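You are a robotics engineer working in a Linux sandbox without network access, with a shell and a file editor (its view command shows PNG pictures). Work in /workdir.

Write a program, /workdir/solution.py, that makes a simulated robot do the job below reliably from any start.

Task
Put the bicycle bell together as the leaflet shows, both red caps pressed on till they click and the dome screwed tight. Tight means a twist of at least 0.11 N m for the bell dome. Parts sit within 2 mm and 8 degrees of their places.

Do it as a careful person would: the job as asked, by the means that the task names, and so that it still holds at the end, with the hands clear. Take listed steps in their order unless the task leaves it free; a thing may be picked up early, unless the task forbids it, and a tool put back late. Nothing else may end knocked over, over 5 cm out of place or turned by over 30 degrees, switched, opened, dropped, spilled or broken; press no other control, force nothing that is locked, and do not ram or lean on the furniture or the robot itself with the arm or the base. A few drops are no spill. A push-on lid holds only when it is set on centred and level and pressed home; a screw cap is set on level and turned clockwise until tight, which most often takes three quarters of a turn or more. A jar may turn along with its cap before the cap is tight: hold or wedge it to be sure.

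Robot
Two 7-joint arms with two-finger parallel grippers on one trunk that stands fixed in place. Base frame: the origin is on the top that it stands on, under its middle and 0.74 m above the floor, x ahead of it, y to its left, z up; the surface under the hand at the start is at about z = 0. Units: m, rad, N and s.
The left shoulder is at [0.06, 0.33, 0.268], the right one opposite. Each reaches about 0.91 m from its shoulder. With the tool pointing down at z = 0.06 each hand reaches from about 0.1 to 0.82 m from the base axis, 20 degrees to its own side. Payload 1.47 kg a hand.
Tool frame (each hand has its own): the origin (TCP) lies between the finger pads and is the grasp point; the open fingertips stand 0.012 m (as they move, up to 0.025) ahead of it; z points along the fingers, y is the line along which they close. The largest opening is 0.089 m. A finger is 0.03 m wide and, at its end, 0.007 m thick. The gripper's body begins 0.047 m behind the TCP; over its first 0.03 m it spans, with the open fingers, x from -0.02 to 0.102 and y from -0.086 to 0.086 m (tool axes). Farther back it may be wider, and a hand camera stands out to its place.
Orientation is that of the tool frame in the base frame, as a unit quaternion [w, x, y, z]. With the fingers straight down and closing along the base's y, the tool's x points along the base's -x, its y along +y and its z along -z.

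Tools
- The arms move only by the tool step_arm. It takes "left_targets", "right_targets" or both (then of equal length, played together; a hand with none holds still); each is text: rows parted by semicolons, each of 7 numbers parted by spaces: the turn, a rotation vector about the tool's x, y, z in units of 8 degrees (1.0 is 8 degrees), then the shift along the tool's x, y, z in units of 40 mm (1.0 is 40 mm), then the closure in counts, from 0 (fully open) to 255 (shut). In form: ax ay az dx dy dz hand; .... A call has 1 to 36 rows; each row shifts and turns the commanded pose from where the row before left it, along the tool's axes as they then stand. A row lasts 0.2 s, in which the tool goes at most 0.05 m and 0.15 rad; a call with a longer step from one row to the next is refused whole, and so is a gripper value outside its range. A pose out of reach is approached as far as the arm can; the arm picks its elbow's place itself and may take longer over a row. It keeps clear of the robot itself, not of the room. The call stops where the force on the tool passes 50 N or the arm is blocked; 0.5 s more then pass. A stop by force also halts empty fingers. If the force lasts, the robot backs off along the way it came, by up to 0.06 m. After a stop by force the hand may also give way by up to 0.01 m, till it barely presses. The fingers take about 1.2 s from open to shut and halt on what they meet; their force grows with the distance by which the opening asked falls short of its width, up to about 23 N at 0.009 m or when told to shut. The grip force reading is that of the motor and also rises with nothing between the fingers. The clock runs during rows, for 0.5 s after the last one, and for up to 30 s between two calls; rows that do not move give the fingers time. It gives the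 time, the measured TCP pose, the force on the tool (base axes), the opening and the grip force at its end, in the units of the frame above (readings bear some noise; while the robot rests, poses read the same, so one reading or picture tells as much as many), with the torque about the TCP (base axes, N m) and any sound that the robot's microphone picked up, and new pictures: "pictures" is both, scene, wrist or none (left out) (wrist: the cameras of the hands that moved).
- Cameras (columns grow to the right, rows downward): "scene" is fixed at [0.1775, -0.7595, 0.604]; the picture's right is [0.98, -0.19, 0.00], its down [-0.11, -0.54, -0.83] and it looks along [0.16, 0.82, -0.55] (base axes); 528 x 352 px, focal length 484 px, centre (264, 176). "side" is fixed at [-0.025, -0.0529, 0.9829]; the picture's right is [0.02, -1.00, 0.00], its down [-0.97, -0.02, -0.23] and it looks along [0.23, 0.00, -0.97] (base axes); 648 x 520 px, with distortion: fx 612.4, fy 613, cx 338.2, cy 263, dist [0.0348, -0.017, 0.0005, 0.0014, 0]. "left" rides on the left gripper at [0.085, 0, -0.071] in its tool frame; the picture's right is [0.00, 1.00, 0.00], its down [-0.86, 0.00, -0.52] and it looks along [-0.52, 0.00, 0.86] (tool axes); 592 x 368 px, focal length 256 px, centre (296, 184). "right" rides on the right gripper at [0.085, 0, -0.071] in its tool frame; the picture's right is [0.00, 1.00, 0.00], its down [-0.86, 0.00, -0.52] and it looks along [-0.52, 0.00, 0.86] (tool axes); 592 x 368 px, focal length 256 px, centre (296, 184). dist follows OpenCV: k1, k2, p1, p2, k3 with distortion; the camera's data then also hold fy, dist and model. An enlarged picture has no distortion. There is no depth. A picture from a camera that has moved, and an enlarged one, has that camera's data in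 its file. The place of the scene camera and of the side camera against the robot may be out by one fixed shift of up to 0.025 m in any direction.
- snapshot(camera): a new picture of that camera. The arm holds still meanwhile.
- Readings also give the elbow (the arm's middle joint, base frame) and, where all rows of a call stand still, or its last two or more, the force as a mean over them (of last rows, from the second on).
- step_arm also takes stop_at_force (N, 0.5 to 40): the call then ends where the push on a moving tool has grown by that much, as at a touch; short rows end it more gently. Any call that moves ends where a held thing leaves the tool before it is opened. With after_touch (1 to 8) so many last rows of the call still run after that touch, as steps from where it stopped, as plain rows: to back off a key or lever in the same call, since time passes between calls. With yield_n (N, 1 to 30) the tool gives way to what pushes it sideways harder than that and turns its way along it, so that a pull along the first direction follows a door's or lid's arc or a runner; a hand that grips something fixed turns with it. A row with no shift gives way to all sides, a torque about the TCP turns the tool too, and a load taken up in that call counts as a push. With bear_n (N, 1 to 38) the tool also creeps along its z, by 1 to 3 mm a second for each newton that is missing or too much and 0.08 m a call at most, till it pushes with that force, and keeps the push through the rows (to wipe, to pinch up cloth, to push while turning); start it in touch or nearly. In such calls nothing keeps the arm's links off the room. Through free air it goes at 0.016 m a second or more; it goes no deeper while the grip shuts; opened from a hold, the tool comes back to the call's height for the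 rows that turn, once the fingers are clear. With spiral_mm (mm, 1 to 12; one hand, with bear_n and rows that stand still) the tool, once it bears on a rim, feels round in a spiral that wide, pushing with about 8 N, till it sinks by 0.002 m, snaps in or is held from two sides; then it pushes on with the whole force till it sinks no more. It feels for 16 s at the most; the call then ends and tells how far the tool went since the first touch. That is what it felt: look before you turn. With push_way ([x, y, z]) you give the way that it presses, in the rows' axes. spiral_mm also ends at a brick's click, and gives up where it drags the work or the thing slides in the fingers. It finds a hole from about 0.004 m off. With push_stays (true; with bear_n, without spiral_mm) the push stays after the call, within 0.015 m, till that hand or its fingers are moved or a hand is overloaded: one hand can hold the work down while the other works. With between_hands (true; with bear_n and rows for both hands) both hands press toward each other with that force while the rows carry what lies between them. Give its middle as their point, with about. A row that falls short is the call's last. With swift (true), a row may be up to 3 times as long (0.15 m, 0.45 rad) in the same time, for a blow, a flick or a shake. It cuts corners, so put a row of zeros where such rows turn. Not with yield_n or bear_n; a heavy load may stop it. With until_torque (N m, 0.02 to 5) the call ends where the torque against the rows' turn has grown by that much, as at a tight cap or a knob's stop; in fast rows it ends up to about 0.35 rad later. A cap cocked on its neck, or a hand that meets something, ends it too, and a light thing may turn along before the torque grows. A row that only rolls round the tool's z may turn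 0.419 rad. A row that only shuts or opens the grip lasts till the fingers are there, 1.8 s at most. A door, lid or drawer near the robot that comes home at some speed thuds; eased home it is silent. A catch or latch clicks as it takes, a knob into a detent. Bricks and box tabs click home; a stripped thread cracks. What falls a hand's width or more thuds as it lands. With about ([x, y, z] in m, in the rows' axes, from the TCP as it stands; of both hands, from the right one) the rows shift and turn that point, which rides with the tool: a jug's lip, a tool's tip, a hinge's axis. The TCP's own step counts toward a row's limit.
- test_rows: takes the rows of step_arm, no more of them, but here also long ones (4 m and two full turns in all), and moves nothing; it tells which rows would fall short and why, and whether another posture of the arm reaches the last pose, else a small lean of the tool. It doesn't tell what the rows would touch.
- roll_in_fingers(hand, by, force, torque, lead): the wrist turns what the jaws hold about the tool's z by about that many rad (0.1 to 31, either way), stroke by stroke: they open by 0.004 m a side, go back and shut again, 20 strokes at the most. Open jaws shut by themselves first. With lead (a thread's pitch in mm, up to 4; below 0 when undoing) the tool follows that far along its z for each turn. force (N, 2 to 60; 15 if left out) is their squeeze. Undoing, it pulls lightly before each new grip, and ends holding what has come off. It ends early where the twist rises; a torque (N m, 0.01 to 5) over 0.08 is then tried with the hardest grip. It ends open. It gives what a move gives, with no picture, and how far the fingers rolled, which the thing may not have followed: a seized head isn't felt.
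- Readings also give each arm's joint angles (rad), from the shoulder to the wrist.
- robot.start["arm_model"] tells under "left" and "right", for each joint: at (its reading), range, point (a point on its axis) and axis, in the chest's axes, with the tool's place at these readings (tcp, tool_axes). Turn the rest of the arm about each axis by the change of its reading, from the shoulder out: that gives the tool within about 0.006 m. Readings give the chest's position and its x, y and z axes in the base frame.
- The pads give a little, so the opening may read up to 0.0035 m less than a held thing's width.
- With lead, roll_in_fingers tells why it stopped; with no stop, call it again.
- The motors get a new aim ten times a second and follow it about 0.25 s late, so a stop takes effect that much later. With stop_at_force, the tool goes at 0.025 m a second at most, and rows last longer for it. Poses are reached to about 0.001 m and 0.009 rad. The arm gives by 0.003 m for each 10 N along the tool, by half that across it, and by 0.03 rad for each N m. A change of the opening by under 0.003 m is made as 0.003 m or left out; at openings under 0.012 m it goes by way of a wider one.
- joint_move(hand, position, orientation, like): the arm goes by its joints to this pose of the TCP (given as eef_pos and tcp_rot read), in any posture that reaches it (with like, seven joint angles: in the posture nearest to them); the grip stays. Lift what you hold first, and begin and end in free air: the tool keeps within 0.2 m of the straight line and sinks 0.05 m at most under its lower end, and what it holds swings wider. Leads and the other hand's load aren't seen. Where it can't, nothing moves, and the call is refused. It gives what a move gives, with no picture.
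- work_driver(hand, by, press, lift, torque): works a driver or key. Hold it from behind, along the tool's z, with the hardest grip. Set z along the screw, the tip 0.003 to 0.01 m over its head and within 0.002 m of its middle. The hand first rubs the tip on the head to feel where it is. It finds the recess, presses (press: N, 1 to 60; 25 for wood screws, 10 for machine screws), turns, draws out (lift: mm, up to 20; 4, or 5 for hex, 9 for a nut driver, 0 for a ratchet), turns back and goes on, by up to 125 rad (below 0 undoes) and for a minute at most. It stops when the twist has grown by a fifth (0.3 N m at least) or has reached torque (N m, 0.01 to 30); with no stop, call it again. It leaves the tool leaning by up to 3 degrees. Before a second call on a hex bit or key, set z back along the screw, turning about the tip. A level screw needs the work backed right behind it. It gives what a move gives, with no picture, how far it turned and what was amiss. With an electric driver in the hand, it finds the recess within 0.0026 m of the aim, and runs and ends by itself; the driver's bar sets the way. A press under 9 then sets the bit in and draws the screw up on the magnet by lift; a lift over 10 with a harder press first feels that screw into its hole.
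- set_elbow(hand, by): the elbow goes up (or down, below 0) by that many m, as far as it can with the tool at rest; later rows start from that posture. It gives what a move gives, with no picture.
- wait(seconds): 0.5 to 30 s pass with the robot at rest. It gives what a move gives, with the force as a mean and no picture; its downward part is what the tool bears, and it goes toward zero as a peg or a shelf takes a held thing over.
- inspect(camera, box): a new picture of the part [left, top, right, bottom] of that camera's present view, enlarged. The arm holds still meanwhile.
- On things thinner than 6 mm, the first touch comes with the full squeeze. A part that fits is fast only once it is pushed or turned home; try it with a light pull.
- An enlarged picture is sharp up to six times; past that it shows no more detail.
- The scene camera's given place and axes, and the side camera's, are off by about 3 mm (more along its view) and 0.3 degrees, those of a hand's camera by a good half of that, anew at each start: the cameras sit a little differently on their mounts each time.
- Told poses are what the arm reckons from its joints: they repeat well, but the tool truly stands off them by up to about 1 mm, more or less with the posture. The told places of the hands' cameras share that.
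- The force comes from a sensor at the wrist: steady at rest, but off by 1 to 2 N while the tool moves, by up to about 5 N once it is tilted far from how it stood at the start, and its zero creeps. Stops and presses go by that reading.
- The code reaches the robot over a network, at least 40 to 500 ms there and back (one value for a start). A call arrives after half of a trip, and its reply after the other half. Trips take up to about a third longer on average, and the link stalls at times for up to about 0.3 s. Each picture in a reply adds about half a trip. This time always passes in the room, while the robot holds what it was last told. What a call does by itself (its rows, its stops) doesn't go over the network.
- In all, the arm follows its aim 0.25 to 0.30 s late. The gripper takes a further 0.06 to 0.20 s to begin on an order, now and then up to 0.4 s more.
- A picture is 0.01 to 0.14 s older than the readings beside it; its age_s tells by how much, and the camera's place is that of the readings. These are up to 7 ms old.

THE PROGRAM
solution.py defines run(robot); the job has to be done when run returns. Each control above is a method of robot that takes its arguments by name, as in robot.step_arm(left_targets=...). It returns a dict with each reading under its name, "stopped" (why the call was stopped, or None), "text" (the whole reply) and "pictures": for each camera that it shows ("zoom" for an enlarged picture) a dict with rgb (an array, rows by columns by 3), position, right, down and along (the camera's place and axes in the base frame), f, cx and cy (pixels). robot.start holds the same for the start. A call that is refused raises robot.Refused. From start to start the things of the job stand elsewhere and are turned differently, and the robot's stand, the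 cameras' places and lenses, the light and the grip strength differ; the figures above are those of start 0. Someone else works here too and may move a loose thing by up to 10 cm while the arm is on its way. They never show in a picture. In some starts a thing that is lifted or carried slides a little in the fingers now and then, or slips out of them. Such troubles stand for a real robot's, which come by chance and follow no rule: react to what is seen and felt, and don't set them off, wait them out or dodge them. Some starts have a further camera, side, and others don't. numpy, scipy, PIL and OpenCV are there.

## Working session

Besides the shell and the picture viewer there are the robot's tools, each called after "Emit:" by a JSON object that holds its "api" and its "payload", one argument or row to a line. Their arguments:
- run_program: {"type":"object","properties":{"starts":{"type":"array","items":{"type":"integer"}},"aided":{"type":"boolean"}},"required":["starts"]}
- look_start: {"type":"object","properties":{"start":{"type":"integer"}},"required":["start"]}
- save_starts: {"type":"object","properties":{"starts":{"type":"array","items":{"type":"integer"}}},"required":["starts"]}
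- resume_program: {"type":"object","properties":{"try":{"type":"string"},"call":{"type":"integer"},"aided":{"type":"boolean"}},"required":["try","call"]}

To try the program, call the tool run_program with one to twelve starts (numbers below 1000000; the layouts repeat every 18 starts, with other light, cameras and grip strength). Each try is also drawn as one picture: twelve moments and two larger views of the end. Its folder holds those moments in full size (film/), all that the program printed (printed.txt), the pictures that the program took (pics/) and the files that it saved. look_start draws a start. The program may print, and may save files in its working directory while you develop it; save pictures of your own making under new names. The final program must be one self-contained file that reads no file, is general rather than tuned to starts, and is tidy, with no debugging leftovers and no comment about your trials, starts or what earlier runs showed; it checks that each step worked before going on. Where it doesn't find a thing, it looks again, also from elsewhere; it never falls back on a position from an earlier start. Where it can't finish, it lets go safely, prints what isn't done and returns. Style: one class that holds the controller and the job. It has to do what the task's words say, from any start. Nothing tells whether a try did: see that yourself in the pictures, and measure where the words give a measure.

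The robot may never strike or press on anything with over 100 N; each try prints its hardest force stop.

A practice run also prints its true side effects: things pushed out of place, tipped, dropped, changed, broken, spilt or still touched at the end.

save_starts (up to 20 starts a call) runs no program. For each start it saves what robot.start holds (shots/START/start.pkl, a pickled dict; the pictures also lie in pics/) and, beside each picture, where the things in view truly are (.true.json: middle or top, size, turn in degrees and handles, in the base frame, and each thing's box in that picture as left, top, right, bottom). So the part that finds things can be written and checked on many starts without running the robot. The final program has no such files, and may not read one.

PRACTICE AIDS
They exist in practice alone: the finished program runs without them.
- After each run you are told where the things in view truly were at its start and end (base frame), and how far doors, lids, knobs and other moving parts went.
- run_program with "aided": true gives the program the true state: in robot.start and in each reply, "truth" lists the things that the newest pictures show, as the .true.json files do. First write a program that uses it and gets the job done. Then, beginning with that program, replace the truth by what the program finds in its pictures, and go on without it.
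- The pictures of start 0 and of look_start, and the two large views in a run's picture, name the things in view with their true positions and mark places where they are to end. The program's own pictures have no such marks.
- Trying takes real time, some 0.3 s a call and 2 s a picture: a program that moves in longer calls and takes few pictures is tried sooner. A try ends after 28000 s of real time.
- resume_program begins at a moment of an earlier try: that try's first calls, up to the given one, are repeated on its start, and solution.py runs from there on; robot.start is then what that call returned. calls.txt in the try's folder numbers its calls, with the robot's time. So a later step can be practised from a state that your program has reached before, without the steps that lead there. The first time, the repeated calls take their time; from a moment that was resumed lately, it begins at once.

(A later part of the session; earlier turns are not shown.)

```bash
cd /workdir; ls; wc -l src/*.py solution.py; cat dev/mk2.sh; cat dev/dbg.py
```

```text
dev
pics
runs
shots
solution.py
src
src_v1
start0
v
   210 src/a_geo.py
   133 src/b_vis.py
    55 src/b_wsee.py
    59 src/b_xkin.py
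   258 src/c_arm.py
    79 src/d_find.py
   252 src/e_job.py
  1104 solution.py
  2150 total
#!/bin/bash
cd /workdir; cat src/[a-y]_*.py "$@" > solution.py

# ======================= development only
import re, pickle, os, sys, traceback, time
np.set_printoptions(precision=2, suppress=True, linewidth=200)
LOG = []; DEPTH = [0]; BOT = [None]; _out = open('trace.txt', 'w')
def P(*a): print(*a, file=_out, flush=True)
def vec(T): return np.r_[T[:3, 3], turn_of(T)]
def _name(shape):
    return next((k for k, v in KINDS.items() if v.shape is shape), 'fingers' if shape is None else 'other')
def _wrapfit(f, multi):
    def g(views, shape, *a, **k):
        DEPTH[0] += 1
        try: r = f(views, shape, *a, **k)
        finally: DEPTH[0] -= 1
        if DEPTH[0] == 0:
            vs = views if multi else [views]
            guess = a[0] if f.__name__ == 'fit' else a[0][0]
            P(f'   {f.__name__} {_name(shape)} v{[v["id"] for v in vs]} at', r[0][:3, 3], 'yaw %.1f tilt %.1f q %.2f' % (yaw_of(r[0]), tilt_of(r[0]), r[1]), 'd', vec(inverse(guess) @ r[0]))
            for v in vs:
                LOG[v['id']]['fits'].append((_name(shape), r[0], r[1], np.float32(trace(v, v.get('shape', shape), r[0])[1]), [(_name(s), T) for s, T in v['screens']]))
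        return r
    return g
fit = _wrapfit(fit, True); sight = _wrapfit(sight, False); cross_sight = _wrapfit(cross_sight, True)
class Dbg(BellAssembly):
    def look(self, at=None, size=None):
        v = super().look(at, size); v['id'] = len(LOG)
        LOG.append({**{k: v[k] for k in ('rgb', 'f', 'centre', 'camera', 'tool')}, 'w': self.width(), 'hand': self.hand, 'mount': self.mount[self.hand], 'fits': [], 'name': sys._getframe(1).f_code.co_name})
        return v
    def _say(self, what, goal, ok):
        h = self.hand; s = self.state
        t = s['text']; snd = ' '.join(l for l in t.split('\n') if not any(l.startswith(p) for p in ('time_s', 'left_', 'right_', 'chest', 'head')) and l.strip())
        P(f"{s['time_s']:.0f} {what} {h[0]}", goal[:3, 3].round(1), '%.0f' % yaw_of(goal), 'err', (inverse(goal) @ self.tool())[:3, 3].round(1), 'F', (self.force() @ goal[:3, :3]).round(1), 'Tz %.2f w %.1f' % (s[h + '_torque'][2], self.width()),
          *([np.degrees(s[h + '_joint angles']).round().astype(int)] if what == 'swing' or not ok else []), '' if ok else 'FAIL', re.sub(r'(left|right) joints allow.*?\]', '', snd).replace('the force on the tool changed by as much as was asked', 'touch').replace("; the commanded pose now lies on the row's line, as far along as the tool got", '')[:500])
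    def move(self, *goals, **k):
        g = goals[-1] if goals else self.aim[self.hand]
        ok = super().move(*goals, **k); self._say('spiral' if 'spiral_mm' in k else 'move', g, ok); return ok
    def joint_move(self, goal, wrist):
        t = self.state['time_s']; ok = super().joint_move(goal, wrist)
        if t != self.state['time_s']: self._say('swing', goal, ok)
        else: P('   refused', self.hand, goal[:3, 3].round(), round(yaw_of(goal)), wrist)
        return ok
    def in_reach(self, *goals):
        ok = super().in_reach(*goals)
        if not ok: P('   no reach', self.hand, self.wrist[self.hand], goals[-1][:3, 3].round(), round(yaw_of(goals[-1])))
        return ok
    def plans(self, name, *a):
        t = time.process_time(); r = super().plans(name, *a)
        P('   plans', len(r), '%.1fs' % (time.process_time() - t), [(round(float(p.cost), 1), p.hand[0], p.wrist, p.seat_wrist, p.turn, round(tilt_of(p.grip)) - 180) for p in r[:3]]); return r
    def pick(self, name, *a):
        P('== pick', name); return super().pick(name, *a)
    def place(self, name, *a):
        P('== place', name, vec(self.held[1])); return super().place(name, *a)
def run(robot):
    try:
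        Dbg(robot).run()
    except Exception:
        P(traceback.format_exc()); print(traceback.format_exc().splitlines()[-1])
    pickle.dump(LOG, open('log.pkl', 'wb'))
```

```bash
cd /workdir; cat src/a_geo.py src/b_vis.py src/b_wsee.py src/b_xkin.py
```

```text
"""Puts the bicycle bell together: lever, gear, rotor, two rings, two caps and the dome.

Lengths are in mm and angles in degrees; a pose is a 4 x 4 matrix. Things are found by colour in
the hand cameras' pictures and then measured by fitting the edges of their shapes.
"""
from collections import Counter, namedtuple

import cv2
import numpy as np
from scipy.spatial.transform import Rotation

# ---------------------------------------------------------------------------------- poses


def pose(at=(0, 0, 0), turn=(0, 0, 0)):
    """The pose with this origin and this rotation vector."""
    matrix = np.eye(4)
    matrix[:3, :3] = Rotation.from_rotvec(np.array(turn, float), degrees=True).as_matrix()
    matrix[:3, 3] = at
    return matrix


def shift(x=0.0, y=0.0, z=0.0):
    return pose((x, y, z))


def spin(angle):
    return pose(turn=(0, 0, angle))


def inverse(matrix):
    return np.linalg.inv(matrix)


def carry(matrix, points):
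    return np.asarray(points, float) @ matrix[:3, :3].T + matrix[:3, 3]


def turn_of(matrix):
    return Rotation.from_matrix(matrix[:3, :3]).as_rotvec(degrees=True)


def yaw_of(matrix):
    return np.degrees(np.arctan2(matrix[1, 0], matrix[0, 0]))


def tilt_of(matrix):
    return np.degrees(np.arccos(np.clip(matrix[2, 2], -1, 1)))


def wrap(angle, period=360):
    return (angle + period / 2) % period - period / 2


def hand_pose(at, facing, pitch=0.0):
    """Fingers down, with the hand's camera on the side that `facing` points to."""
    return pose(at, (0, 0, facing)) @ pose(turn=(180, 0, 0)) @ pose(turn=(0, pitch, 0))


# ---------------------------------------------------------------------------------- shapes
# A shape is a list of pieces. A piece may have "edges" (rows of point and tangent), "planes"
# that bound it and hide what lies behind, and a "cone" or "hull" whose outline depends on the eye.


def line(a, b, pitch=0.8):
    a, b = np.array(a, float), np.array(b, float)
    length = np.linalg.norm(b - a)
    count = max(2, round(length / pitch))
    along = (np.arange(count)[:, None] + 0.5) / count
    return np.hstack([a + along * (b - a), np.tile((b - a) / length, (count, 1))])


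def circle(radius, z, at=(0, 0)):
    count = int(np.clip(8 * radius, 12, 100))
    angle = (np.arange(count) + 0.5) * 2 * np.pi / count
    c, s = np.cos(angle), np.sin(angle)
    return np.stack([at[0] + radius * c, at[1] + radius * s, z + 0 * c, -s, c, 0 * c], 1)


def marks(*edges):
    return {"edges": np.vstack(edges)}


def rod(radius, z0, z1, show="", at=(0, 0), top=None):
    """An upright cylinder or cone; `show` picks its t(op), b(ottom) and s(ide) edges."""
    top = radius if top is None else top
    taper = (radius - top) / (z1 - z0)
    angle = np.linspace(0, 2 * np.pi, 24, endpoint=False)
    normals = np.stack([np.cos(angle), np.sin(angle), taper + 0 * angle], 1)
    sides = np.column_stack([normals, normals @ [*at, z0] + 0.99 * radius])
    rims = [circle(r, z, at) for r, z, key in ((top, z1, "t"), (radius, z0, "b")) if key in show]
    piece = {"planes": np.vstack([sides, [0, 0, 1, z1], [0, 0, -1, -z0]])}
    if rims:
        piece["edges"] = np.vstack(rims)
    if "s" in show:
        piece["cone"] = (np.array(at, float), radius, top, z0, z1)
    return piece


def slab(corners, z0, z1, show="", pitch=0.8):
    """An upright prism on a convex, anticlockwise outline."""
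    planes, edges = [[0, 0, 1, z1], [0, 0, -1, -z0]], []
    for a, b in zip(corners, [*corners[1:], corners[0]]):
        normal = np.array([b[1] - a[1], a[0] - b[0]]) / np.hypot(b[0] - a[0], b[1] - a[1])
        planes.append([*normal, 0, normal @ a])
        ends = {"t": ((*a, z1), (*b, z1)), "b": ((*a, z0), (*b, z0)), "s": ((*a, z0), (*a, z1))}
        edges += [line(*ends[key], pitch) for key in show]
    return {"planes": np.array(planes), **(marks(*edges) if edges else {})}


def box(x0, x1, y0, y1):
    return [(x0, y0), (x1, y0), (x1, y1), (x0, y1)]


def turned(corners, angle):
    return [tuple(carry(spin(angle), (x, y, 0))[:2]) for x, y in corners]


def outline(shape, eye):
    """All edges of a shape as seen from `eye`, both in the shape's own frame."""
    edges = [piece["edges"] for piece in shape if "edges" in piece]
    for piece in shape:
        if "cone" in piece:
            at, r0, r1, z0, z1 = piece["cone"]
            x, y, z = eye - [*at, z0]
            spread = np.arccos(np.clip((r0 - (r0 - r1) / (z1 - z0) * z) / np.hypot(x, y), -1, 1))
            for angle in np.arctan2(y, x) + np.array([spread, -spread]):
                way = np.array([np.cos(angle), np.sin(angle)])
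                edges.append(line([*(at + r0 * way), z0], [*(at + r1 * way), z1]))
        if "hull" in piece:
            ahead = -eye / np.linalg.norm(eye)
            rays = piece["hull"] - eye
            flat = rays @ np.linalg.svd([ahead])[2][1:].T / (rays @ ahead)[:, None]
            rim = piece["hull"][cv2.convexHull(np.float32(1000 * flat), returnPoints=False)[:, 0]]
            tangents = np.roll(rim, -1, 0) - np.roll(rim, 1, 0)
            edges.append(np.hstack([rim, tangents / np.linalg.norm(tangents, axis=1)[:, None]]))
    return np.vstack(edges)


def hidden(shape, points, eye):
    """Which points the shape hides from `eye`, all in the shape's own frame."""
    covered = np.zeros(len(points), bool)
    for planes in (piece["planes"] for piece in shape if "planes" in piece):
        rate = (eye - points) @ planes[:, :3].T
        reach = (planes[:, 3] - 0.06 - points @ planes[:, :3].T) / np.where(rate == 0, 1e-9, rate)
        covered |= np.where(rate < 0, reach, 0).max(1) < np.where(rate >= 0, reach, 1).min(1)
    return covered


def tip_reach(width):
    """How far the fingertips stand ahead of the TCP at this opening."""
    return np.sqrt(55 ** 2 - (width / 2 - 9) ** 2) - 30


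FINGER_AXES = np.array([[0, 1, 0, 0], [0, 0, 1, 0], [1, 0, 0, 0], [0, 0, 0, 1.0]])


def fingers(width, margin=0.0):
    """Both fingers; FINGER_AXES is this shape's pose in the tool frame."""
    tip, shape = tip_reach(width) + margin, []

    def plate(end, length, half, radius):
        angles = np.radians([0, 45, 90])
        near = [(end - radius + radius * np.sin(a), radius - half - radius * np.cos(a)) for a in angles]
        return [(end - length, -half), *near, *[(x, -y) for x, y in near[::-1]], (end - length, half)]

    for side in (1, -1):
        face, joint, back, strip = (side * (width / 2 + d) for d in (-margin, 1.9, 7 + margin, 12.5))
        shape += [slab(plate(tip, 38.4, 16 + margin, 2.6), *sorted((joint, back)), "tb", 1.5),
                  slab(plate(tip - 0.5, 36.5, 14.7 + margin, 2.4), *sorted((face, joint)), "b" if side > 0 else "t", 1.5),
                  slab(plate(tip - 8, 42, 7, 6.6), *sorted((back, strip))),
                  slab(box(tip - 70, tip - 44, -16, 16), *sorted((joint, joint + side * 28))),
                  marks(*[line((tip - z, x, a + 0.3 * side), (tip - z, x, b - 0.3 * side), 0.3) for z, x, a, b in
                          ((0.76, 15.24, joint, back), (1.2, 14, face, joint))])]
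    return shape


# The stand's origin is the foot of the centre post; the notch for the lever faces its -x.
LEVER_PIN, GEAR_PIN, PEGS = (-20, -2), (0, -14), ((0, 15.5), (0, -15.5))
STAND = [
    rod(28, -1, 0, "b"), marks(circle(28, 4), circle(26.2, 4)),
    rod(4, 0, 3, "ts"), rod(2.5, 3, 29, "s"), rod(2.5, 29, 30, "t", top=1.6),
    rod(2, 0, 8.2, "s", LEVER_PIN), rod(2, 8.2, 9, "t", LEVER_PIN, 1.2),
    rod(1.55, 0, 8.9, "s", GEAR_PIN), rod(1.55, 8.9, 9.6, "t", GEAR_PIN, 0.77),
    slab(box(-15.8, 15.8, 32.8, 49.6), -63, -7.3, "t", 2), slab(box(-12, 12, -45, 32), -32, -6),
    slab(box(-31.6, 31.6, -61.4, 61.4), -72, -63, "t", 4),
    *[slab([(x + u, y + v) for a in range(0, 360, 60) for u, v in turned([(5.94, 0)], a)], -63, -57.8, "t", 2)
      for x in (-22.9, 22.9) for y in (-52.8, 52.8)]]

# A part's origin is the top of its bore, the dome's the middle of its rim.
LEVER = [rod(4.8, -7, 0, "ts"), marks(circle(2.85, 0)),
         slab(box(-20.1, -16.5, -7.7, 7.7), -6.2, 6.1, "tbs"), slab(box(-16.5, -4, -3.55, 3.55), -7, -4.7, "tb"),
         slab(turned([(3, -3.1), (18.74, -6.1), (19.3, 0), (18.74, 6.1), (3, 3.1)], -31.35), -7, -4.44, "tb")]
GEAR = [rod(8.6, -5, 0), marks(circle(1.8, 0)),
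        *[slab(turned([(8.55, -1.03), (10.3, -0.58), (10.3, 0.58), (8.55, 1.03)], a), -5, 0) for a in range(0, 360, 18)],
        marks(*[line((*p, 0), (*q, 0), 0.9) for a in range(0, 360, 18)
                for tooth in [turned([(8.55, -1.03), (10.3, -0.58), (10.3, 0.58), (8.55, 1.03), (8.45, 1.66)], a)]
                for p, q in zip(tooth, tooth[1:])])]
ROTOR = [rod(6, -9, 0, "ts"), marks(circle(3.24, 0)), rod(4, -16.5, -9),
         slab(box(-4.95, 4.95, -20.4, 20.4), -8, -5.5, "tb"),
         *[piece for peg in PEGS for piece in (rod(2.5, -5.5, -2.5, "t", peg), rod(1.6, -2.5, 0.9, "s", peg),
                                               rod(1.6, 0.9, 1.5, "t", peg, 1.0))]]
RING = [rod(7, -3, 0, "tbs"), marks(circle(3.83, 0))]
CAP = [rod(5, -7, -1, "tbs"), rod(5, -1, 0, "t", top=4)]
DOME_PROFILE = [(29, 0), (29, 4), (28.8, 8), (28.3, 11), (27.5, 14), (26.4, 16.5), (25, 19), (23.3, 21.2),
                (21.2, 23.2), (18.5, 25), (15, 26.6), (11, 27.8), (6.25, 28.6)]
DOME = [{"hull": np.vstack([circle(r, z)[:, :3] for r, z in DOME_PROFILE])},
        marks(circle(6.25, 30), circle(6.25, 30)), rod(6.25, 28.6, 30, "b"),
        *[rod(r0 - 0.3, z0, z1, top=r1 - 0.3) for (r0, z0), (r1, z1) in zip(DOME_PROFILE[::2], DOME_PROFILE[2::2])]]

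# ---------------------------------------------------------------------------------- fitting
# A view holds a picture ("rgb", and smoothed as "soft"), its lens ("f", "centre"), the poses of
# the "camera" and the "tool", and the "screens": (shape, pose) pairs that stand in the way.


def project(view, points):
    local = carry(inverse(view["camera"]), points)
    return view["centre"] + view["f"] * local[..., :2] / local[..., 2:]


def ground(view, pixels, z):
    """Where the rays through these pixels meet the level plane at height z."""
    flat = (np.asarray(pixels, float) - view["centre"]) / view["f"]
    rays = np.concatenate([flat, np.ones_like(flat[..., :1])], -1) @ view["camera"][:3, :3].T
    eye = view["camera"][:3, 3]
    return eye + rays * (z - eye[2]) / np.minimum(rays[..., 2:], -1e-3)


def crisp(view):
    """The view with soft reflections taken out, for the mirror-bright dome."""
    return {**view, "soft": 2 * (view["soft"] - cv2.GaussianBlur(view["soft"], (0, 0), 2))}


def screened(view, points):
    covered = np.zeros(len(points), bool)
    for shape, where in view["screens"]:
        covered |= hidden(shape, carry(inverse(where), points), carry(inverse(where), view["camera"][:3, 3]))
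    return covered


def trace(view, shape, where, whole=False):
    """The shape's visible edge points, their pixels and normals, and how many it could show."""
    eye = view["camera"][:3, 3]
    edges = outline(shape, carry(inverse(where), eye))
    points = carry(where, edges[:, :3])
    pixels = project(view, points)
    tangents = project(view, carry(where, edges[:, :3] + 0.1 * edges[:, 3:])) - pixels
    normals = tangents[:, ::-1] * [-1, 1] / (np.linalg.norm(tangents, axis=1)[:, None] + 1e-9)
    facing = ~hidden(shape, edges[:, :3], carry(inverse(where), eye))
    framed = ((pixels > 4) & (pixels < np.array(view["rgb"].shape[1::-1]) - 4)).all(1)
    seen = facing & (framed | whole) & ~screened(view, points)
    return points[seen], pixels[seen], normals[seen], facing.sum()


def nearest_edges(view, pixels, normals, span):
    """How far along each normal the nearest clear edge lies, and its contrast."""
    steps = np.arange(-span - 1, span + 1.01, 0.5)
    spots = pixels[:, None] + steps[:, None] * normals[:, None] - 0.5
    across = normals[:, None, ::-1] * [-1, 1]
    profile = sum(cv2.remap(view["soft"], np.float32(spots + side * across), None, cv2.INTER_LINEAR,
                            borderMode=cv2.BORDER_REPLICATE) for side in (-1.5, 0, 1.5)) / 3
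    slope = np.linalg.norm(profile[:, 2:] - profile[:, :-2], axis=2)
    peak = (slope[:, 1:-1] >= slope[:, :-2]) & (slope[:, 1:-1] >= slope[:, 2:])
    merit = np.minimum(slope[:, 1:-1], 0.5) * peak * np.exp(-0.5 * (steps[2:-2] / (0.6 * span)) ** 2)
    rows, best = np.arange(len(pixels)), merit.argmax(1)
    before, top, after = (slope[rows, best + k] for k in range(3))
    offsets = steps[best + 2] + 0.25 * (before - after) / np.minimum(before - 2 * top + after, -1e-6)
    return offsets, np.where(merit.max(1) > 0, top, 0)


def fit(views, shape, guess, slack, start=None, spans=(8, 6, 4, 3, 2.5, 2.5)):
    """Refines a pose against the edges in all views. `slack` is how far it may be from `guess`,
    along and about its own axes. Returns it with the share of its edges that every view shows."""
    where, share = guess if start is None else start, 0.0
    stiffness = np.diag(1 / np.array(slack, float) ** 2)
    for span in spans:
        rates, offsets, weights, share = [], [], [], 1.0
        for view in views:
            points, pixels, normals, total = trace(view, view.get("shape", shape), where)
            if len(points) < 10:
                return where, 0.0
            offset, contrast = nearest_edges(view, pixels, normals, span)
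            local = carry(inverse(view["camera"]), points)
            pull = np.column_stack([normals, -(normals * local[:, :2]).sum(1) / local[:, 2]])
            pull = (pull * view["f"] / local[:, 2:]) @ view["camera"][:3, :3].T @ where[:3, :3]
            rates.append(np.hstack([pull, np.radians(np.cross(carry(inverse(where), points), pull))]))
            offsets.append(offset * (contrast > 0))
            weights.append(np.clip(contrast / 0.4 - 0.2, 0, 1) * min(4, 150 / len(points)))
            share = min(share, np.sum((contrast > 0.16) & (np.abs(offset) < 1.3)) / max(len(points), total / 2))
        rates, offsets, weights = np.vstack(rates), np.concatenate(offsets), np.concatenate(weights)
        gap = inverse(where) @ guess
        gap, step = np.r_[gap[:3, 3], turn_of(gap)], np.zeros(6)
        for _ in range(5):
            trust = weights / (1 + ((offsets - rates @ step) / (span / 3.5)) ** 2)
            step = np.linalg.solve(rates.T * trust @ rates + stiffness, rates.T * trust @ offsets + stiffness @ gap)
        where = where @ pose(step[:3], step[3:])
    return where, share


def search(view, shape, guesses, radius, keep=3):
    """Slides each guess over the picture, by up to `radius`, and returns the best placings."""
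    small = cv2.resize(view["soft"], None, fx=0.5, fy=0.5, interpolation=cv2.INTER_AREA)
    gx, gy = (cv2.Sobel(small, cv2.CV_32F, *order) / 8 for order in ((1, 0), (0, 1)))
    power = (gx * gx + gy * gy).sum(2) + 0.06
    field = np.dstack([(gx * gx - gy * gy).sum(2) / power, 2 * (gx * gy).sum(2) / power])
    field = cv2.GaussianBlur(field, (0, 0), 0.8)
    found = []
    for guess in guesses:
        points, pixels, normals, _ = trace(view, shape, guess, whole=True)
        if len(points) < 10:
            continue
        depth = carry(inverse(view["camera"]), points)[:, 2].mean()
        reach = int(radius * view["f"] / depth / 2) + 1
        size = 2 * reach + 1
        padded = np.pad(field, ((size, size), (size, size), (0, 0)))
        score = np.zeros((size, size), np.float32)
        for (u, v), (nx, ny) in zip((pixels // 2).astype(int) + reach + 1, normals):
            if 0 <= u <= padded.shape[1] - size and 0 <= v <= padded.shape[0] - size:
                score += padded[v:v + size, u:u + size] @ np.float32([nx * nx - ny * ny, 2 * nx * ny])
        v, u = np.unravel_index(score.argmax(), score.shape)
        move = view["camera"][:3, :3] @ [u - reach, v - reach, 0] * 2 * depth / view["f"]
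        found.append((score.max() / len(points), shift(*move) @ guess))
    return [where for _, where in sorted(found, key=lambda entry: -entry[0])[:keep]]


def sight(view, shape, guesses, radius, slack):
    """The best fit in one view, from guesses that may be up to `radius` off."""
    fits = [fit([view], shape, start, slack) for start in search(view, shape, guesses, radius)]
    return max(fits, key=lambda result: result[1], default=(guesses[0], 0.0))


def cross_sight(views, shape, guesses, radius, slack):
    """The fit in the second of two views, slid along its ray to where the first view's ray crosses."""
    (first, first_share), (where, share) = (sight(view, shape, guesses, radius, slack) for view in views)
    rays = np.array([fitted[:3, 3] - view["camera"][:3, 3] for fitted, view in zip((first, where), views)])
    rays /= np.linalg.norm(rays, axis=1)[:, None]
    gap = (first - where)[:3, 3]
    slides = np.linalg.solve(rays @ rays.T + 0.003 * np.eye(2), rays @ gap)
    if first_share < 0.5 or np.linalg.norm(gap - slides @ rays) > 1.5:
        return where, min(share, first_share, 0.4)
    return shift(*slides[1] * rays[1]) @ where, share


# ---------------------------------------------------------------------------------- colours
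GRID = 1.5


def ramp(values, low, high):
    return np.clip((values - low) / (high - low), 0, 1)


def colours(view, table):
    """How much each pixel looks like each kind of thing, given the table top's colour."""
    red, green, blue = np.moveaxis(np.log((cv2.GaussianBlur(np.float32(view["rgb"]), (0, 0), 0.6) + 4) / table), 2, 0)
    warm, cool = red - green, blue - green
    grey = ramp(cool, 0.08, 0.18) * ramp(warm, -0.42, -0.32)
    return {"stand": ramp(-warm, 0.33, 0.45), "paper": grey * ramp(green, -0.1, 0.1),
            "lever": ramp(cv2.medianBlur(np.uint8(np.clip(60 * green + 150, 0, 255)), 41) / 60 - 2.5 - green, 0.4, 0.8)
            * ramp(warm, -0.33, -0.25),  "gear": grey * ramp(green, 0.15, 0.4),
            "rotor": ramp(-cool, 0.28, 0.45), "ring": ramp(-cool, 0.06, 0.16) * ramp(-warm, -0.1, 0),
            "cap": ramp(warm, 0.15, 0.35), "dome": grey * ramp(green, -0.7, -0.3)}


def plan_view(view, image, z):
    """The image laid flat on the plane at height z, and the place of each of its cells."""
    xs, ys = np.arange(-20, 620, GRID), view["camera"][1, 3] + np.arange(-450, 450, GRID)
    cells = np.stack([*np.meshgrid(xs, ys, indexing="ij"), np.full((len(xs), len(ys)), z)], -1)
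    pixels = np.float32(project(view, cells) - 0.5)
    pixels[carry(inverse(view["camera"]), cells)[..., 2] < 20] = -9
    return cv2.remap(np.float32(image), pixels, None, cv2.INTER_LINEAR), cells


def patches(view, likeness, z, inner, outer):
    """Places where the likeness fills a disc of the inner radius and ends within the outer."""
    flat, cells = plan_view(view, likeness, z)
    steps = GRID * np.arange(-int((outer + 8) / GRID), int((outer + 8) / GRID) + 1)
    radius = np.hypot(*np.meshgrid(steps, steps))
    core, rim = radius <= inner, (radius >= outer) & (radius <= outer + 8)
    score = cv2.filter2D(flat, -1, np.float32(core / core.sum() - 1.5 * rim / rim.sum()))
    found = []
    while score.max() > 0.1 and len(found) < 12:
        best = np.unravel_index(score.argmax(), score.shape)
        found.append(cells[best])
        score[np.linalg.norm(cells - cells[best], axis=2) < outer] = 0
    return found


def paper_edge(view, likeness):
    """Points along the near, lower edges of the leaflets that stand on the table."""
    flat, cells = plan_view(view, likeness, 0)
    solid = cv2.morphologyEx(np.uint8(flat > 0.5), cv2.MORPH_CLOSE, np.ones((3, 3), np.uint8))
    count, labels, stats, _ = cv2.connectedComponentsWithStats(solid)
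    far = stats[:, cv2.CC_STAT_TOP] * GRID > 300
    sheets = (far & (stats[:, cv2.CC_STAT_AREA] * GRID ** 2 > 5000))[labels]
    columns = np.flatnonzero(sheets.any(0))[::4]
    return cells[sheets.argmax(0)[columns], columns, :2]


# ---------------------------------------------------------------------------------- arm and hand
HANDS = ("left", "right")
WRISTS = (0, 150, -150)
OPEN = 88.9


def arm_chain(arm, angles):
    """The tool's pose at these joint angles, and a point and the axis of every joint."""
    link, points, axes = shift(*arm["chest"]), [], []
    for point, axis, change in zip(arm["point"], arm["axis"], angles - arm["at"]):
        points.append(carry(link, point))
        axes.append(link[:3, :3] @ axis)
        joint = np.eye(4)
        joint[:3, :3] = cv2.Rodrigues(axis * np.radians(change))[0]
        joint[:3, 3] = point - joint[:3, :3] @ point
        link = link @ joint
    return link @ arm["tool"], np.array(points), np.array(axes)


def joint_angles(arm, goal, wrist):
    """Joint angles that reach the goal with the forearm rolled by `wrist`, or None.
    Unrolled, the wrist lies between shoulder and hand; rolled over, the hand gets nearer the base."""
    x, y = goal[:2, 3] - arm["point"][0, :2]
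    bearing, sense = np.degrees(np.arctan2(y, x)), np.sign(arm["axis"][0, 2])
    twist = sense * (bearing - yaw_of(goal))
    angles = np.array([sense * bearing, -20, 0, 130, 0, 70, twist], float)
    if wrist:
        angles += [0.4 * wrist, -10, -0.4 * wrist, 20, wrist, -120, 180]
    free = [0, 1, 2, 3, 5, 6]
    for _ in range(40):
        tool, points, axes = arm_chain(arm, angles)
        error = np.r_[goal[:3, 3] - tool[:3, 3], 4 * turn_of(goal @ inverse(tool))]
        if np.linalg.norm(error) < 0.3:
            angles[[0, 2, 6]] = wrap(angles[[0, 2, 6]])
            return angles if np.all((angles > arm["range"][:, 0]) & (angles < arm["range"][:, 1])) else None
        rates = np.hstack([np.radians(np.cross(axes, tool[:3, 3] - points)), 4 * axes])[free]
        step = np.linalg.solve(rates @ rates.T + 0.02 * np.eye(6), rates @ error)
        angles[free] += step / max(1, np.abs(step).max() / 20)
    return None


def strain(arm, angles):
    """How awkward a posture is for its joints."""
    margins = np.minimum(angles - arm["range"][:, 0], arm["range"][:, 1] - angles)
    nearness = np.clip(1 - margins / [30, 20, 20, 8, 10, 10, 45], 0, 1)
    return 4 * np.sum(nearness ** 2) + abs(angles[6]) / 300 + 0.5 * bool(angles[4])


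def hand_cloud(width):
    """Points on the underside of fingers, gripper body and camera, in the tool frame."""
    def sheet(x0, x1, y0, y1, z):
        xs, ys = np.linspace(x0, x1, int((x1 - x0) / 8) + 2), np.linspace(y0, y1, int((y1 - y0) / 8) + 2)
        return [(x, side * y, z) for x in xs for y in ys for side in (1, -1)]
    tip, inner = tip_reach(width), width / 2
    return np.array(sheet(-16, 16, inner, inner + 7, tip) + sheet(-8, 8, inner, inner + 13, tip - 8)
                    + sheet(-20, 20, inner, inner + 28, tip - 40) + sheet(-22, 22, 0, inner + 42, -47)
                    + sheet(20, 104, 0, 18, -50) + sheet(-55, 40, 0, 50, -75))
```

```bash
cd /workdir; cat src/c_arm.py src/d_find.py
```

```text
# ---------------------------------------------------------------------------------- the job
TRAVEL, ROLL_HEIGHT = 190, 270
# Things to keep clear of, as upright cylinders: x, y, radius, top.
TRUNK_POSTS = [(0, 0, 48, 55), (48, 0, 25, 112), (-10, 0, 22, 900)]
STAND_POSTS = [(0, 0, 30, 32), (-38, 0, 9, 14), (0, 41, 19, -6), (0, -33, 16, -6),
               *[(0, y, 34, -62) for y in (-33, 0, 33)], *[(x, y, 12, -56) for x in (-23, 23) for y in (-53, 53)]]

# rest: height of the origin on its board or the table; patch: radii of its colour patch;
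# period: its turn of symmetry; width, opening: jaws on it and round it; tips: where the
# fingertips hold it, above its origin; entry: how far it slides down its pin.
Kind = namedtuple("Kind", "shape rest patch period width opening tips entry")
KINDS = {"stand": Kind(STAND, 72, (40, 72), 360, 0, 0, 0, 0),
         "lever": Kind(LEVER, 27, (15, 25), 360, 4, 16, 0.8, 9),
         "gear": Kind(GEAR, 29.5, (8, 14), 18, 18.4, 28, -4, 9.6),
         "rotor": Kind(ROTOR, 36.5, (12, 23), 180, 12, 21, -7.5, 27),
         "ring": Kind(RING, 25, (7, 11), 0, 14, 22, -4.5, 7),
         "cap": Kind(CAP, 27, (5, 10), 0, 10, 18, -5, 4),
         "dome": Kind(DOME, 0, (21, 33), 0, 57, 68, 3, 24)}

# The leaflet's steps, each with the part's seat on the stand; the dome's is the start of its thread.
STEPS = [("lever", shift(*LEVER_PIN, 7) @ spin(-10)), ("gear", shift(*GEAR_PIN, 9.5)), ("rotor", shift(z=19.5)),
         *[("ring", shift(*peg, 17)) for peg in PEGS], *[("cap", shift(*peg, 24)) for peg in PEGS],
         ("dome", shift(z=9))]
THREAD, TIGHT = 3.2, 0.2

# grip: the tool's pose in the frame of the part, once that is turned by `turn` about its own axis.
Plan = namedtuple("Plan", "cost hand wrist seat_wrist turn grip")


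class Hitch(Exception):
    """A step did not work out."""


class BellAssembly:
    """Controller of both arms and their cameras, and the job itself."""

    def __init__(self, robot):
        self.robot, self.state = robot, robot.start
        self.hand = "left"
        self.aim = {hand: self.tool(hand) for hand in HANDS}
        self.closure = dict.fromkeys(HANDS, 0)
        self.wrist = dict.fromkeys(HANDS, 0)
        self.arms = {hand: self.read_arm(hand) for hand in HANDS}
        self.told_mount = {hand: inverse(self.tool(hand)) @ self.told_camera(robot.start["pictures"][hand])
                           for hand in HANDS}
        self.mount = dict(self.told_mount)
        self.calibrated = set()
        self.known = {name: [] for name in KINDS}
        self.paper = np.zeros((0, 2))
        self.fitted = []
        self.held = None

    # ------------------------------------------------------------------------------ readings

    def read_arm(self, hand):
        model = self.robot.start["arm_model"][hand]
        axes = np.array(model["axis"])
        turn = Rotation.from_matrix(np.array(model["tool_axes"]).T).as_rotvec(degrees=True)
        return {"at": np.degrees(model["at"]), "range": np.degrees(model["range"]),
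                "point": 1000 * np.array(model["point"]), "axis": axes / np.linalg.norm(axes, axis=1)[:, None],
                "tool": pose(1000 * np.array(model["tcp"]), turn),
                "chest": 1000 * np.array(self.robot.start["chest position"])}

    def tool(self, hand=None):
        w, x, y, z = self.state[f"{hand or self.hand}_tcp_rot"]
        return pose(1000 * np.array(self.state[f"{hand or self.hand}_eef_pos"]),
                    Rotation.from_quat([x, y, z, w]).as_rotvec(degrees=True))

    def width(self):
        return 1000 * self.state[f"{self.hand}_grip_width"]

    def force(self):
        return np.array(self.state[f"{self.hand}_force"])

    def twist(self):
        return self.state[f"{self.hand}_torque"][2]

    def heard(self, *sounds):
        return any(sound in row for row in self.state["text"].splitlines() if "heard" in row for sound in sounds)

    @staticmethod
    def told_camera(picture):
        axes = Rotation.from_matrix(np.array([picture[key] for key in ("right", "down", "along")]).T)
        return pose(1000 * np.array(picture["position"]), axes.as_rotvec(degrees=True))

    def look(self, at=None, size=None):
        """A view through the working hand's camera, enlarged to show `size` mm around `at`."""
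        whole = self.robot.start["pictures"][self.hand]
        if at is None:
            picture = self.robot.snapshot(camera=self.hand)["pictures"][self.hand]
        else:
            frame = np.array(whole["rgb"].shape[1::-1])
            x, y, depth = carry(inverse(self.tool() @ self.mount[self.hand]), at)
            half = frame / 2 * np.clip(size * whole["f"] / depth / frame[1], 1 / 6, 1)
            middle = np.clip([whole["cx"], whole["cy"]] + whole["f"] * np.array([x, y]) / depth, half, frame - half)
            window = [round(v) for v in (*(middle - half), *(middle + half))]
            picture = self.robot.inspect(camera=self.hand, box=window)["pictures"]["zoom"]
        tool = self.told_camera(picture) @ inverse(self.told_mount[self.hand])
        rgb = np.asarray(picture["rgb"])
        return {"rgb": rgb, "soft": cv2.GaussianBlur(np.sqrt(np.float32(rgb) + 4), (0, 0), 1),
                "f": picture["f"], "centre": np.array([picture["cx"], picture["cy"]]),
                "camera": tool @ self.mount[self.hand], "tool": tool,
                "screens": [(fingers(self.width(), 0.3), tool @ FINGER_AXES)]}

    # ------------------------------------------------------------------------------ room to move

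    def paper_gap(self, points):
        """How far the points stay in front of the leaflets, which lean away from the robot."""
        beside = np.abs(points[:, 1:2] - self.paper[:, 1]) < 15
        return np.min(np.where(beside, self.paper[:, 0] + 0.4 * points[:, 2:] - points[:, :1], 999), initial=999)

    def clearance(self, tool, width):
        """The least gap between the hand at this pose and the things on the table."""
        posts = TRUNK_POSTS + [(*self.arms[hand]["point"][0, :2], 62, 330) for hand in HANDS]
        for stand in self.known["stand"]:
            posts += [(*carry(stand, (x, y, 0))[:2], radius, stand[2, 3] + top) for x, y, radius, top in STAND_POSTS]
        for name in set(KINDS) - {"stand"}:
            posts += [(*where[:2, 3], KINDS[name].patch[1] - 3, where[2, 3] + (30 if name == "dome" else 6))
                      for where in self.known[name]]
        posts, points = np.array(posts), carry(tool, hand_cloud(width))
        gaps = np.maximum(np.linalg.norm(points[:, None, :2] - posts[:, :2], axis=2) - posts[:, 2],
                          points[:, 2:] - posts[:, 3])
        return min(gaps.min(), self.paper_gap(points))

    def elbow_room(self, hand, angles):
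        """How far the elbow stays within the stretch of the room that is known to be free of walls."""
        sides = [self.robot.start["pictures"]["scene"]["position"][1] * 700, -410, 410,
                 *[stand[1, 3] + side for stand in self.known["stand"] for side in (-200, 200)]]
        y = arm_chain(self.arms[hand], angles)[1][3, 1]
        return min(y - min(sides), max(sides) - y)

    def effort(self, hand, goal, wrist):
        """How awkward a pose is for a hand: for its joints, its elbow, and for nearness to the shoulders."""
        angles = joint_angles(self.arms[hand], goal, wrist)
        room = -1 if angles is None else self.elbow_room(hand, angles)
        if room < 0:
            return np.inf
        flange_and_camera = carry(goal, [(0, 0, -200), (100, 0, -70)])[:, :2]
        crowding = 0
        for side in HANDS:
            needed = (215, 160) if side != hand else (150 if wrist > 0 else 195, 135)
            distances = np.linalg.norm(flange_and_camera - self.arms[side]["point"][0, :2], axis=1)
            crowding += np.maximum(needed - distances, 0).sum()
        return strain(self.arms[hand], angles) + crowding / 8 + max(0, 50 - room) / 25

    # ------------------------------------------------------------------------------ motion

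    def rows(self, goals, pace):
        """Rows that lead from the commanded pose straight from goal to goal, `pace` mm at a time."""
        rows = []
        for start, goal in zip([self.aim[self.hand], *goals], goals):
            way = inverse(start) @ goal
            turn = turn_of(way)
            count = int(max(1, np.ceil(np.linalg.norm(way[:3, 3]) / pace), np.ceil(np.linalg.norm(turn) / 8)))
            rows += [(*(turn / count / 8), *carry(pose(turn=-turn * k / count), way[:3, 3] / count / 40))
                     for k in range(count)]
        return rows

    def targets(self, rows):
        text = "; ".join(" ".join(f"{v:.5f}" for v in row) + f" {self.closure[self.hand]}" for row in rows)
        return {f"{self.hand}_targets": text}

    def in_reach(self, *goals):
        return "fall short" not in self.robot.test_rows(**self.targets(self.rows(goals, 1000)[:36]))["text"]

    def move(self, *goals, pace=30, width=None, rest=0, **options):
        """Moves the working hand straight through the goals; tells whether it got there unhindered."""
        goals = goals or [self.aim[self.hand]]
        if width is not None:
            self.closure[self.hand] = int(np.clip(round(255 * (1 - width / OPEN)), 0, 255))
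        rows = self.rows(goals, pace) + [(0,) * 6] * rest
        for first in range(0, len(rows), 36):
            self.state = self.robot.step_arm(**self.targets(rows[first:first + 36]), **options)
            if not self.arrive(goals[-1]):
                return False
        return True

    def arrive(self, goal):
        """Whether the last call ran to its end; later rows start from its goal, or else from the hand."""
        arrived = not self.state["stopped"] and "out of reach" not in self.state["text"]
        self.aim[self.hand] = goal if arrived else self.tool()
        return arrived

    def rise(self, height=TRAVEL, ahead=-np.inf):
        """Draws the hand up to at least this height, and at least so far ahead of the trunk."""
        x, _, z = self.aim[self.hand][:3, 3]
        if height > z + 1 or ahead > x + 1:
            self.move(shift(max(0, ahead - x), 0, max(0, height - z)) @ self.aim[self.hand])

    def joint_move(self, goal, wrist):
        """Goes by the joints to a pose in free air; tells whether the arm got there."""
        angles = joint_angles(self.arms[self.hand], goal, wrist)
        if angles is None:
            return False
        now = np.degrees(self.state[f"{self.hand}_joint angles"])
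        room = [self.elbow_room(self.hand, step) for step in np.linspace(now, angles, 6)]
        if min(room) < min(0, room[0]):
            return False
        x, y, z, w = Rotation.from_matrix(goal[:3, :3]).as_quat().tolist()
        try:
            self.state = self.robot.joint_move(hand=self.hand, position=(goal[:3, 3] / 1000).tolist(),
                                               orientation=[w, x, y, z], like=np.radians(angles).tolist())
        except self.robot.Refused:
            return False
        self.wrist[self.hand] = wrist
        return self.arrive(goal)

    def swing(self, goal, wrist=0, afresh=True):
        """Carries the hand through free air to above the goal, or to a roomier pose near that.
        The forearm rolls over only high up."""
        goal = shift(z=max(0, TRAVEL - goal[2, 3])) @ goal
        self.rise(140)
        self.rise(TRAVEL, ahead=170)
        if wrist == self.wrist[self.hand] and self.effort(self.hand, goal, wrist) < 3 and self.joint_move(goal, wrist):
            return True
        self.rise(ROLL_HEIGHT, ahead=250)
        for ahead, above in ((0, 0), (50, 20), (100, 30), (50, 60), (150, 50), (200, 100)):
            gate = shift(ahead, 0, above + max(0, ROLL_HEIGHT - goal[2, 3])) @ goal
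            if self.effort(self.hand, gate, wrist) < 5 and self.joint_move(gate, wrist):
                return True
        return afresh and self.park() and self.swing(goal, wrist, False)

    def park(self):
        """Puts the working hand high on its own side, clear of the work and of the other arm."""
        return self.swing(hand_pose((300, 370 if self.hand == "left" else -370, 520), 0), 0, False)

    def use(self, hand):
        if hand != self.hand:
            if not self.park():
                raise Hitch(f"the {self.hand} hand cannot get out of the way")
            self.hand = hand
        if hand not in self.calibrated:
            self.calibrate()

    def hover(self, goal, wrist, axis, lift, target, size, width=None):
        """Brings the hand to `lift` over the goal along the axis, with a steep view of the target on the
        way and a slanting one there. Returns both views and the way back, or None if there is no way."""
        high = shift(*axis * max(95, 145 - goal[2, 3])) @ goal
        near = shift(*axis * lift) @ goal
        outlooks = []
        for x, y, cost in ((-70, 0, 0), (-30, 60, 0.5), (-30, -60, 0.5), (20, 60, 1), (20, -60, 1), (0, 0, 3)):
            outlook = shift(*(high[:3, :2] @ (x, y))[:2]) @ high
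            if self.clearance(outlook, width or self.width()) > 10:
                outlooks.append((cost + self.effort(self.hand, outlook, wrist), outlook))
        outlooks = [outlook for cost, outlook in sorted(outlooks, key=lambda entry: entry[0]) if cost < np.inf]
        if not (outlooks and self.swing(outlooks[0], wrist)):
            return None
        for outlook in outlooks[:3]:
            way = [outlook, shift(*axis * 45) @ near, near]
            if self.in_reach(*way, goal):
                if not self.move(outlook, width=width):
                    return None
                steep = self.look(target, size)
                if not self.move(*way[1:], pace=20, rest=1):
                    return None
                return [steep, self.look(target, size)], way[::-1]
        return None

    # ------------------------------------------------------------------------------ finding

    def calibrate(self):
        """Finds how the camera truly sits on the hand from pictures of its own fingers."""
        for y in (0, 150, -150):
            side = 1 if self.hand == "left" else -1
            self.swing(hand_pose((340, side * (200 + y), 340), 0, 12))
            views = []
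            for width in (60, 24):
                self.move(width=width)
                view = self.look(carry(self.tool(), (0, 0, 8)), 55)
                views.append({**view, "screens": [], "shape": fingers(self.width()),
                              "camera": self.told_mount[self.hand]})
            start = search(views[1], views[1]["shape"], [FINGER_AXES], 6)[0]
            where, share = max((fit(views, None, FINGER_AXES, (2, 2, 2, 0.2, 0.2, 0.05), start @ shift(x=along),
                                    (12, 10, 8, 6, 4, 3, 2.5, 2.5)) for along in (-3, 0, 3)),
                               key=lambda result: result[1])
            if share > 0.55:
                self.mount[self.hand] = FINGER_AXES @ inverse(where) @ self.told_mount[self.hand]
                self.calibrated.add(self.hand)
                return
        raise Hitch(f"the {self.hand} camera does not show its fingers")

    def assembly(self):
        """The stand and the parts on it, as (shape, pose) pairs."""
        return [(KINDS[name].shape, stand @ seat) for stand in self.known["stand"]
                for name, seat in [("stand", np.eye(4)), *self.fitted]]

    def identify(self, name, view, place, radius):
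        """Fits a kind of thing, turned any way, near a place."""
        kind = KINDS[name]
        upright = shift(place[0], place[1], kind.rest)
        if name == "dome":
            leaning = [upright @ shift(z=6) @ spin(a) @ pose(turn=(14, 0, 0)) @ spin(-a) for a in range(0, 360, 45)]
            return sight(crisp(view), DOME, [upright, *leaning], radius, (5, 5, 2, 4, 4, 0.1))
        guesses = [upright @ spin(angle) for angle in range(0, kind.period or 1, 6 if name == "gear" else 9)]
        return sight(view, kind.shape, guesses, radius, (5, 5, 1.5, 0.3, 0.3, 10 if kind.period else 0.1))

    def scan(self, y, wanted):
        """Looks over the table from one station and takes a close look at whatever may be wanted."""
        self.rise(140)
        self.move(width=0)
        self.swing(hand_pose((340, y, 320), 0, 12))
        view = self.look()
        likeness = colours(view, np.median(np.float32(view["rgb"][60:230]).reshape(-1, 3), 0) + 4)
        self.paper = np.vstack([self.paper, paper_edge(view, likeness["paper"])])
        for name, count in wanted.items():
            kind, misses = KINDS[name], 0
            view["screens"] = [(fingers(0, 1), view["tool"] @ FINGER_AXES), *self.assembly()]
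            for place in patches(view, likeness[name], 20, *kind.patch):
                if len(self.known[name]) >= count or misses >= 3:
                    break
                taken = any(np.linalg.norm(where[:2, 3] - place[:2]) < KINDS[other].patch[1] + 4
                            for other in KINDS if other != "stand" for where in self.known[other])
                if taken or screened(view, [place])[0] or self.paper_gap(place[None]) < 0:
                    continue
                close = self.look(place + (0, 0, 25 * (name == "stand")), 2.6 * kind.patch[1] + 20)
                close["screens"] += self.assembly()
                where, share = self.identify(name, close, place, 12 + kind.patch[1] / 2)
                if share > 0.62:
                    self.known[name].append(where)
                else:
                    misses += 1

    def survey(self):
        """Goes from station to station until the stand and all parts that are still loose are known."""
        def missing():
            wanted = Counter(["stand", *[name for name, _ in reversed(STEPS[len(self.fitted):])]])
            return {name: count for name, count in wanted.items() if len(self.known[name]) < count}

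        self.use("left")
        self.known.update({name: [] for name, _ in STEPS})
        for y in (200, -60, 330, -300):
            if not self.known["stand"]:
                self.scan(y, missing())
        for offset in (-120, 120, 0, -270, 270, -190, 190):
            if self.known["stand"] and missing():
                self.scan(self.known["stand"][0][1, 3] + offset, missing())
```

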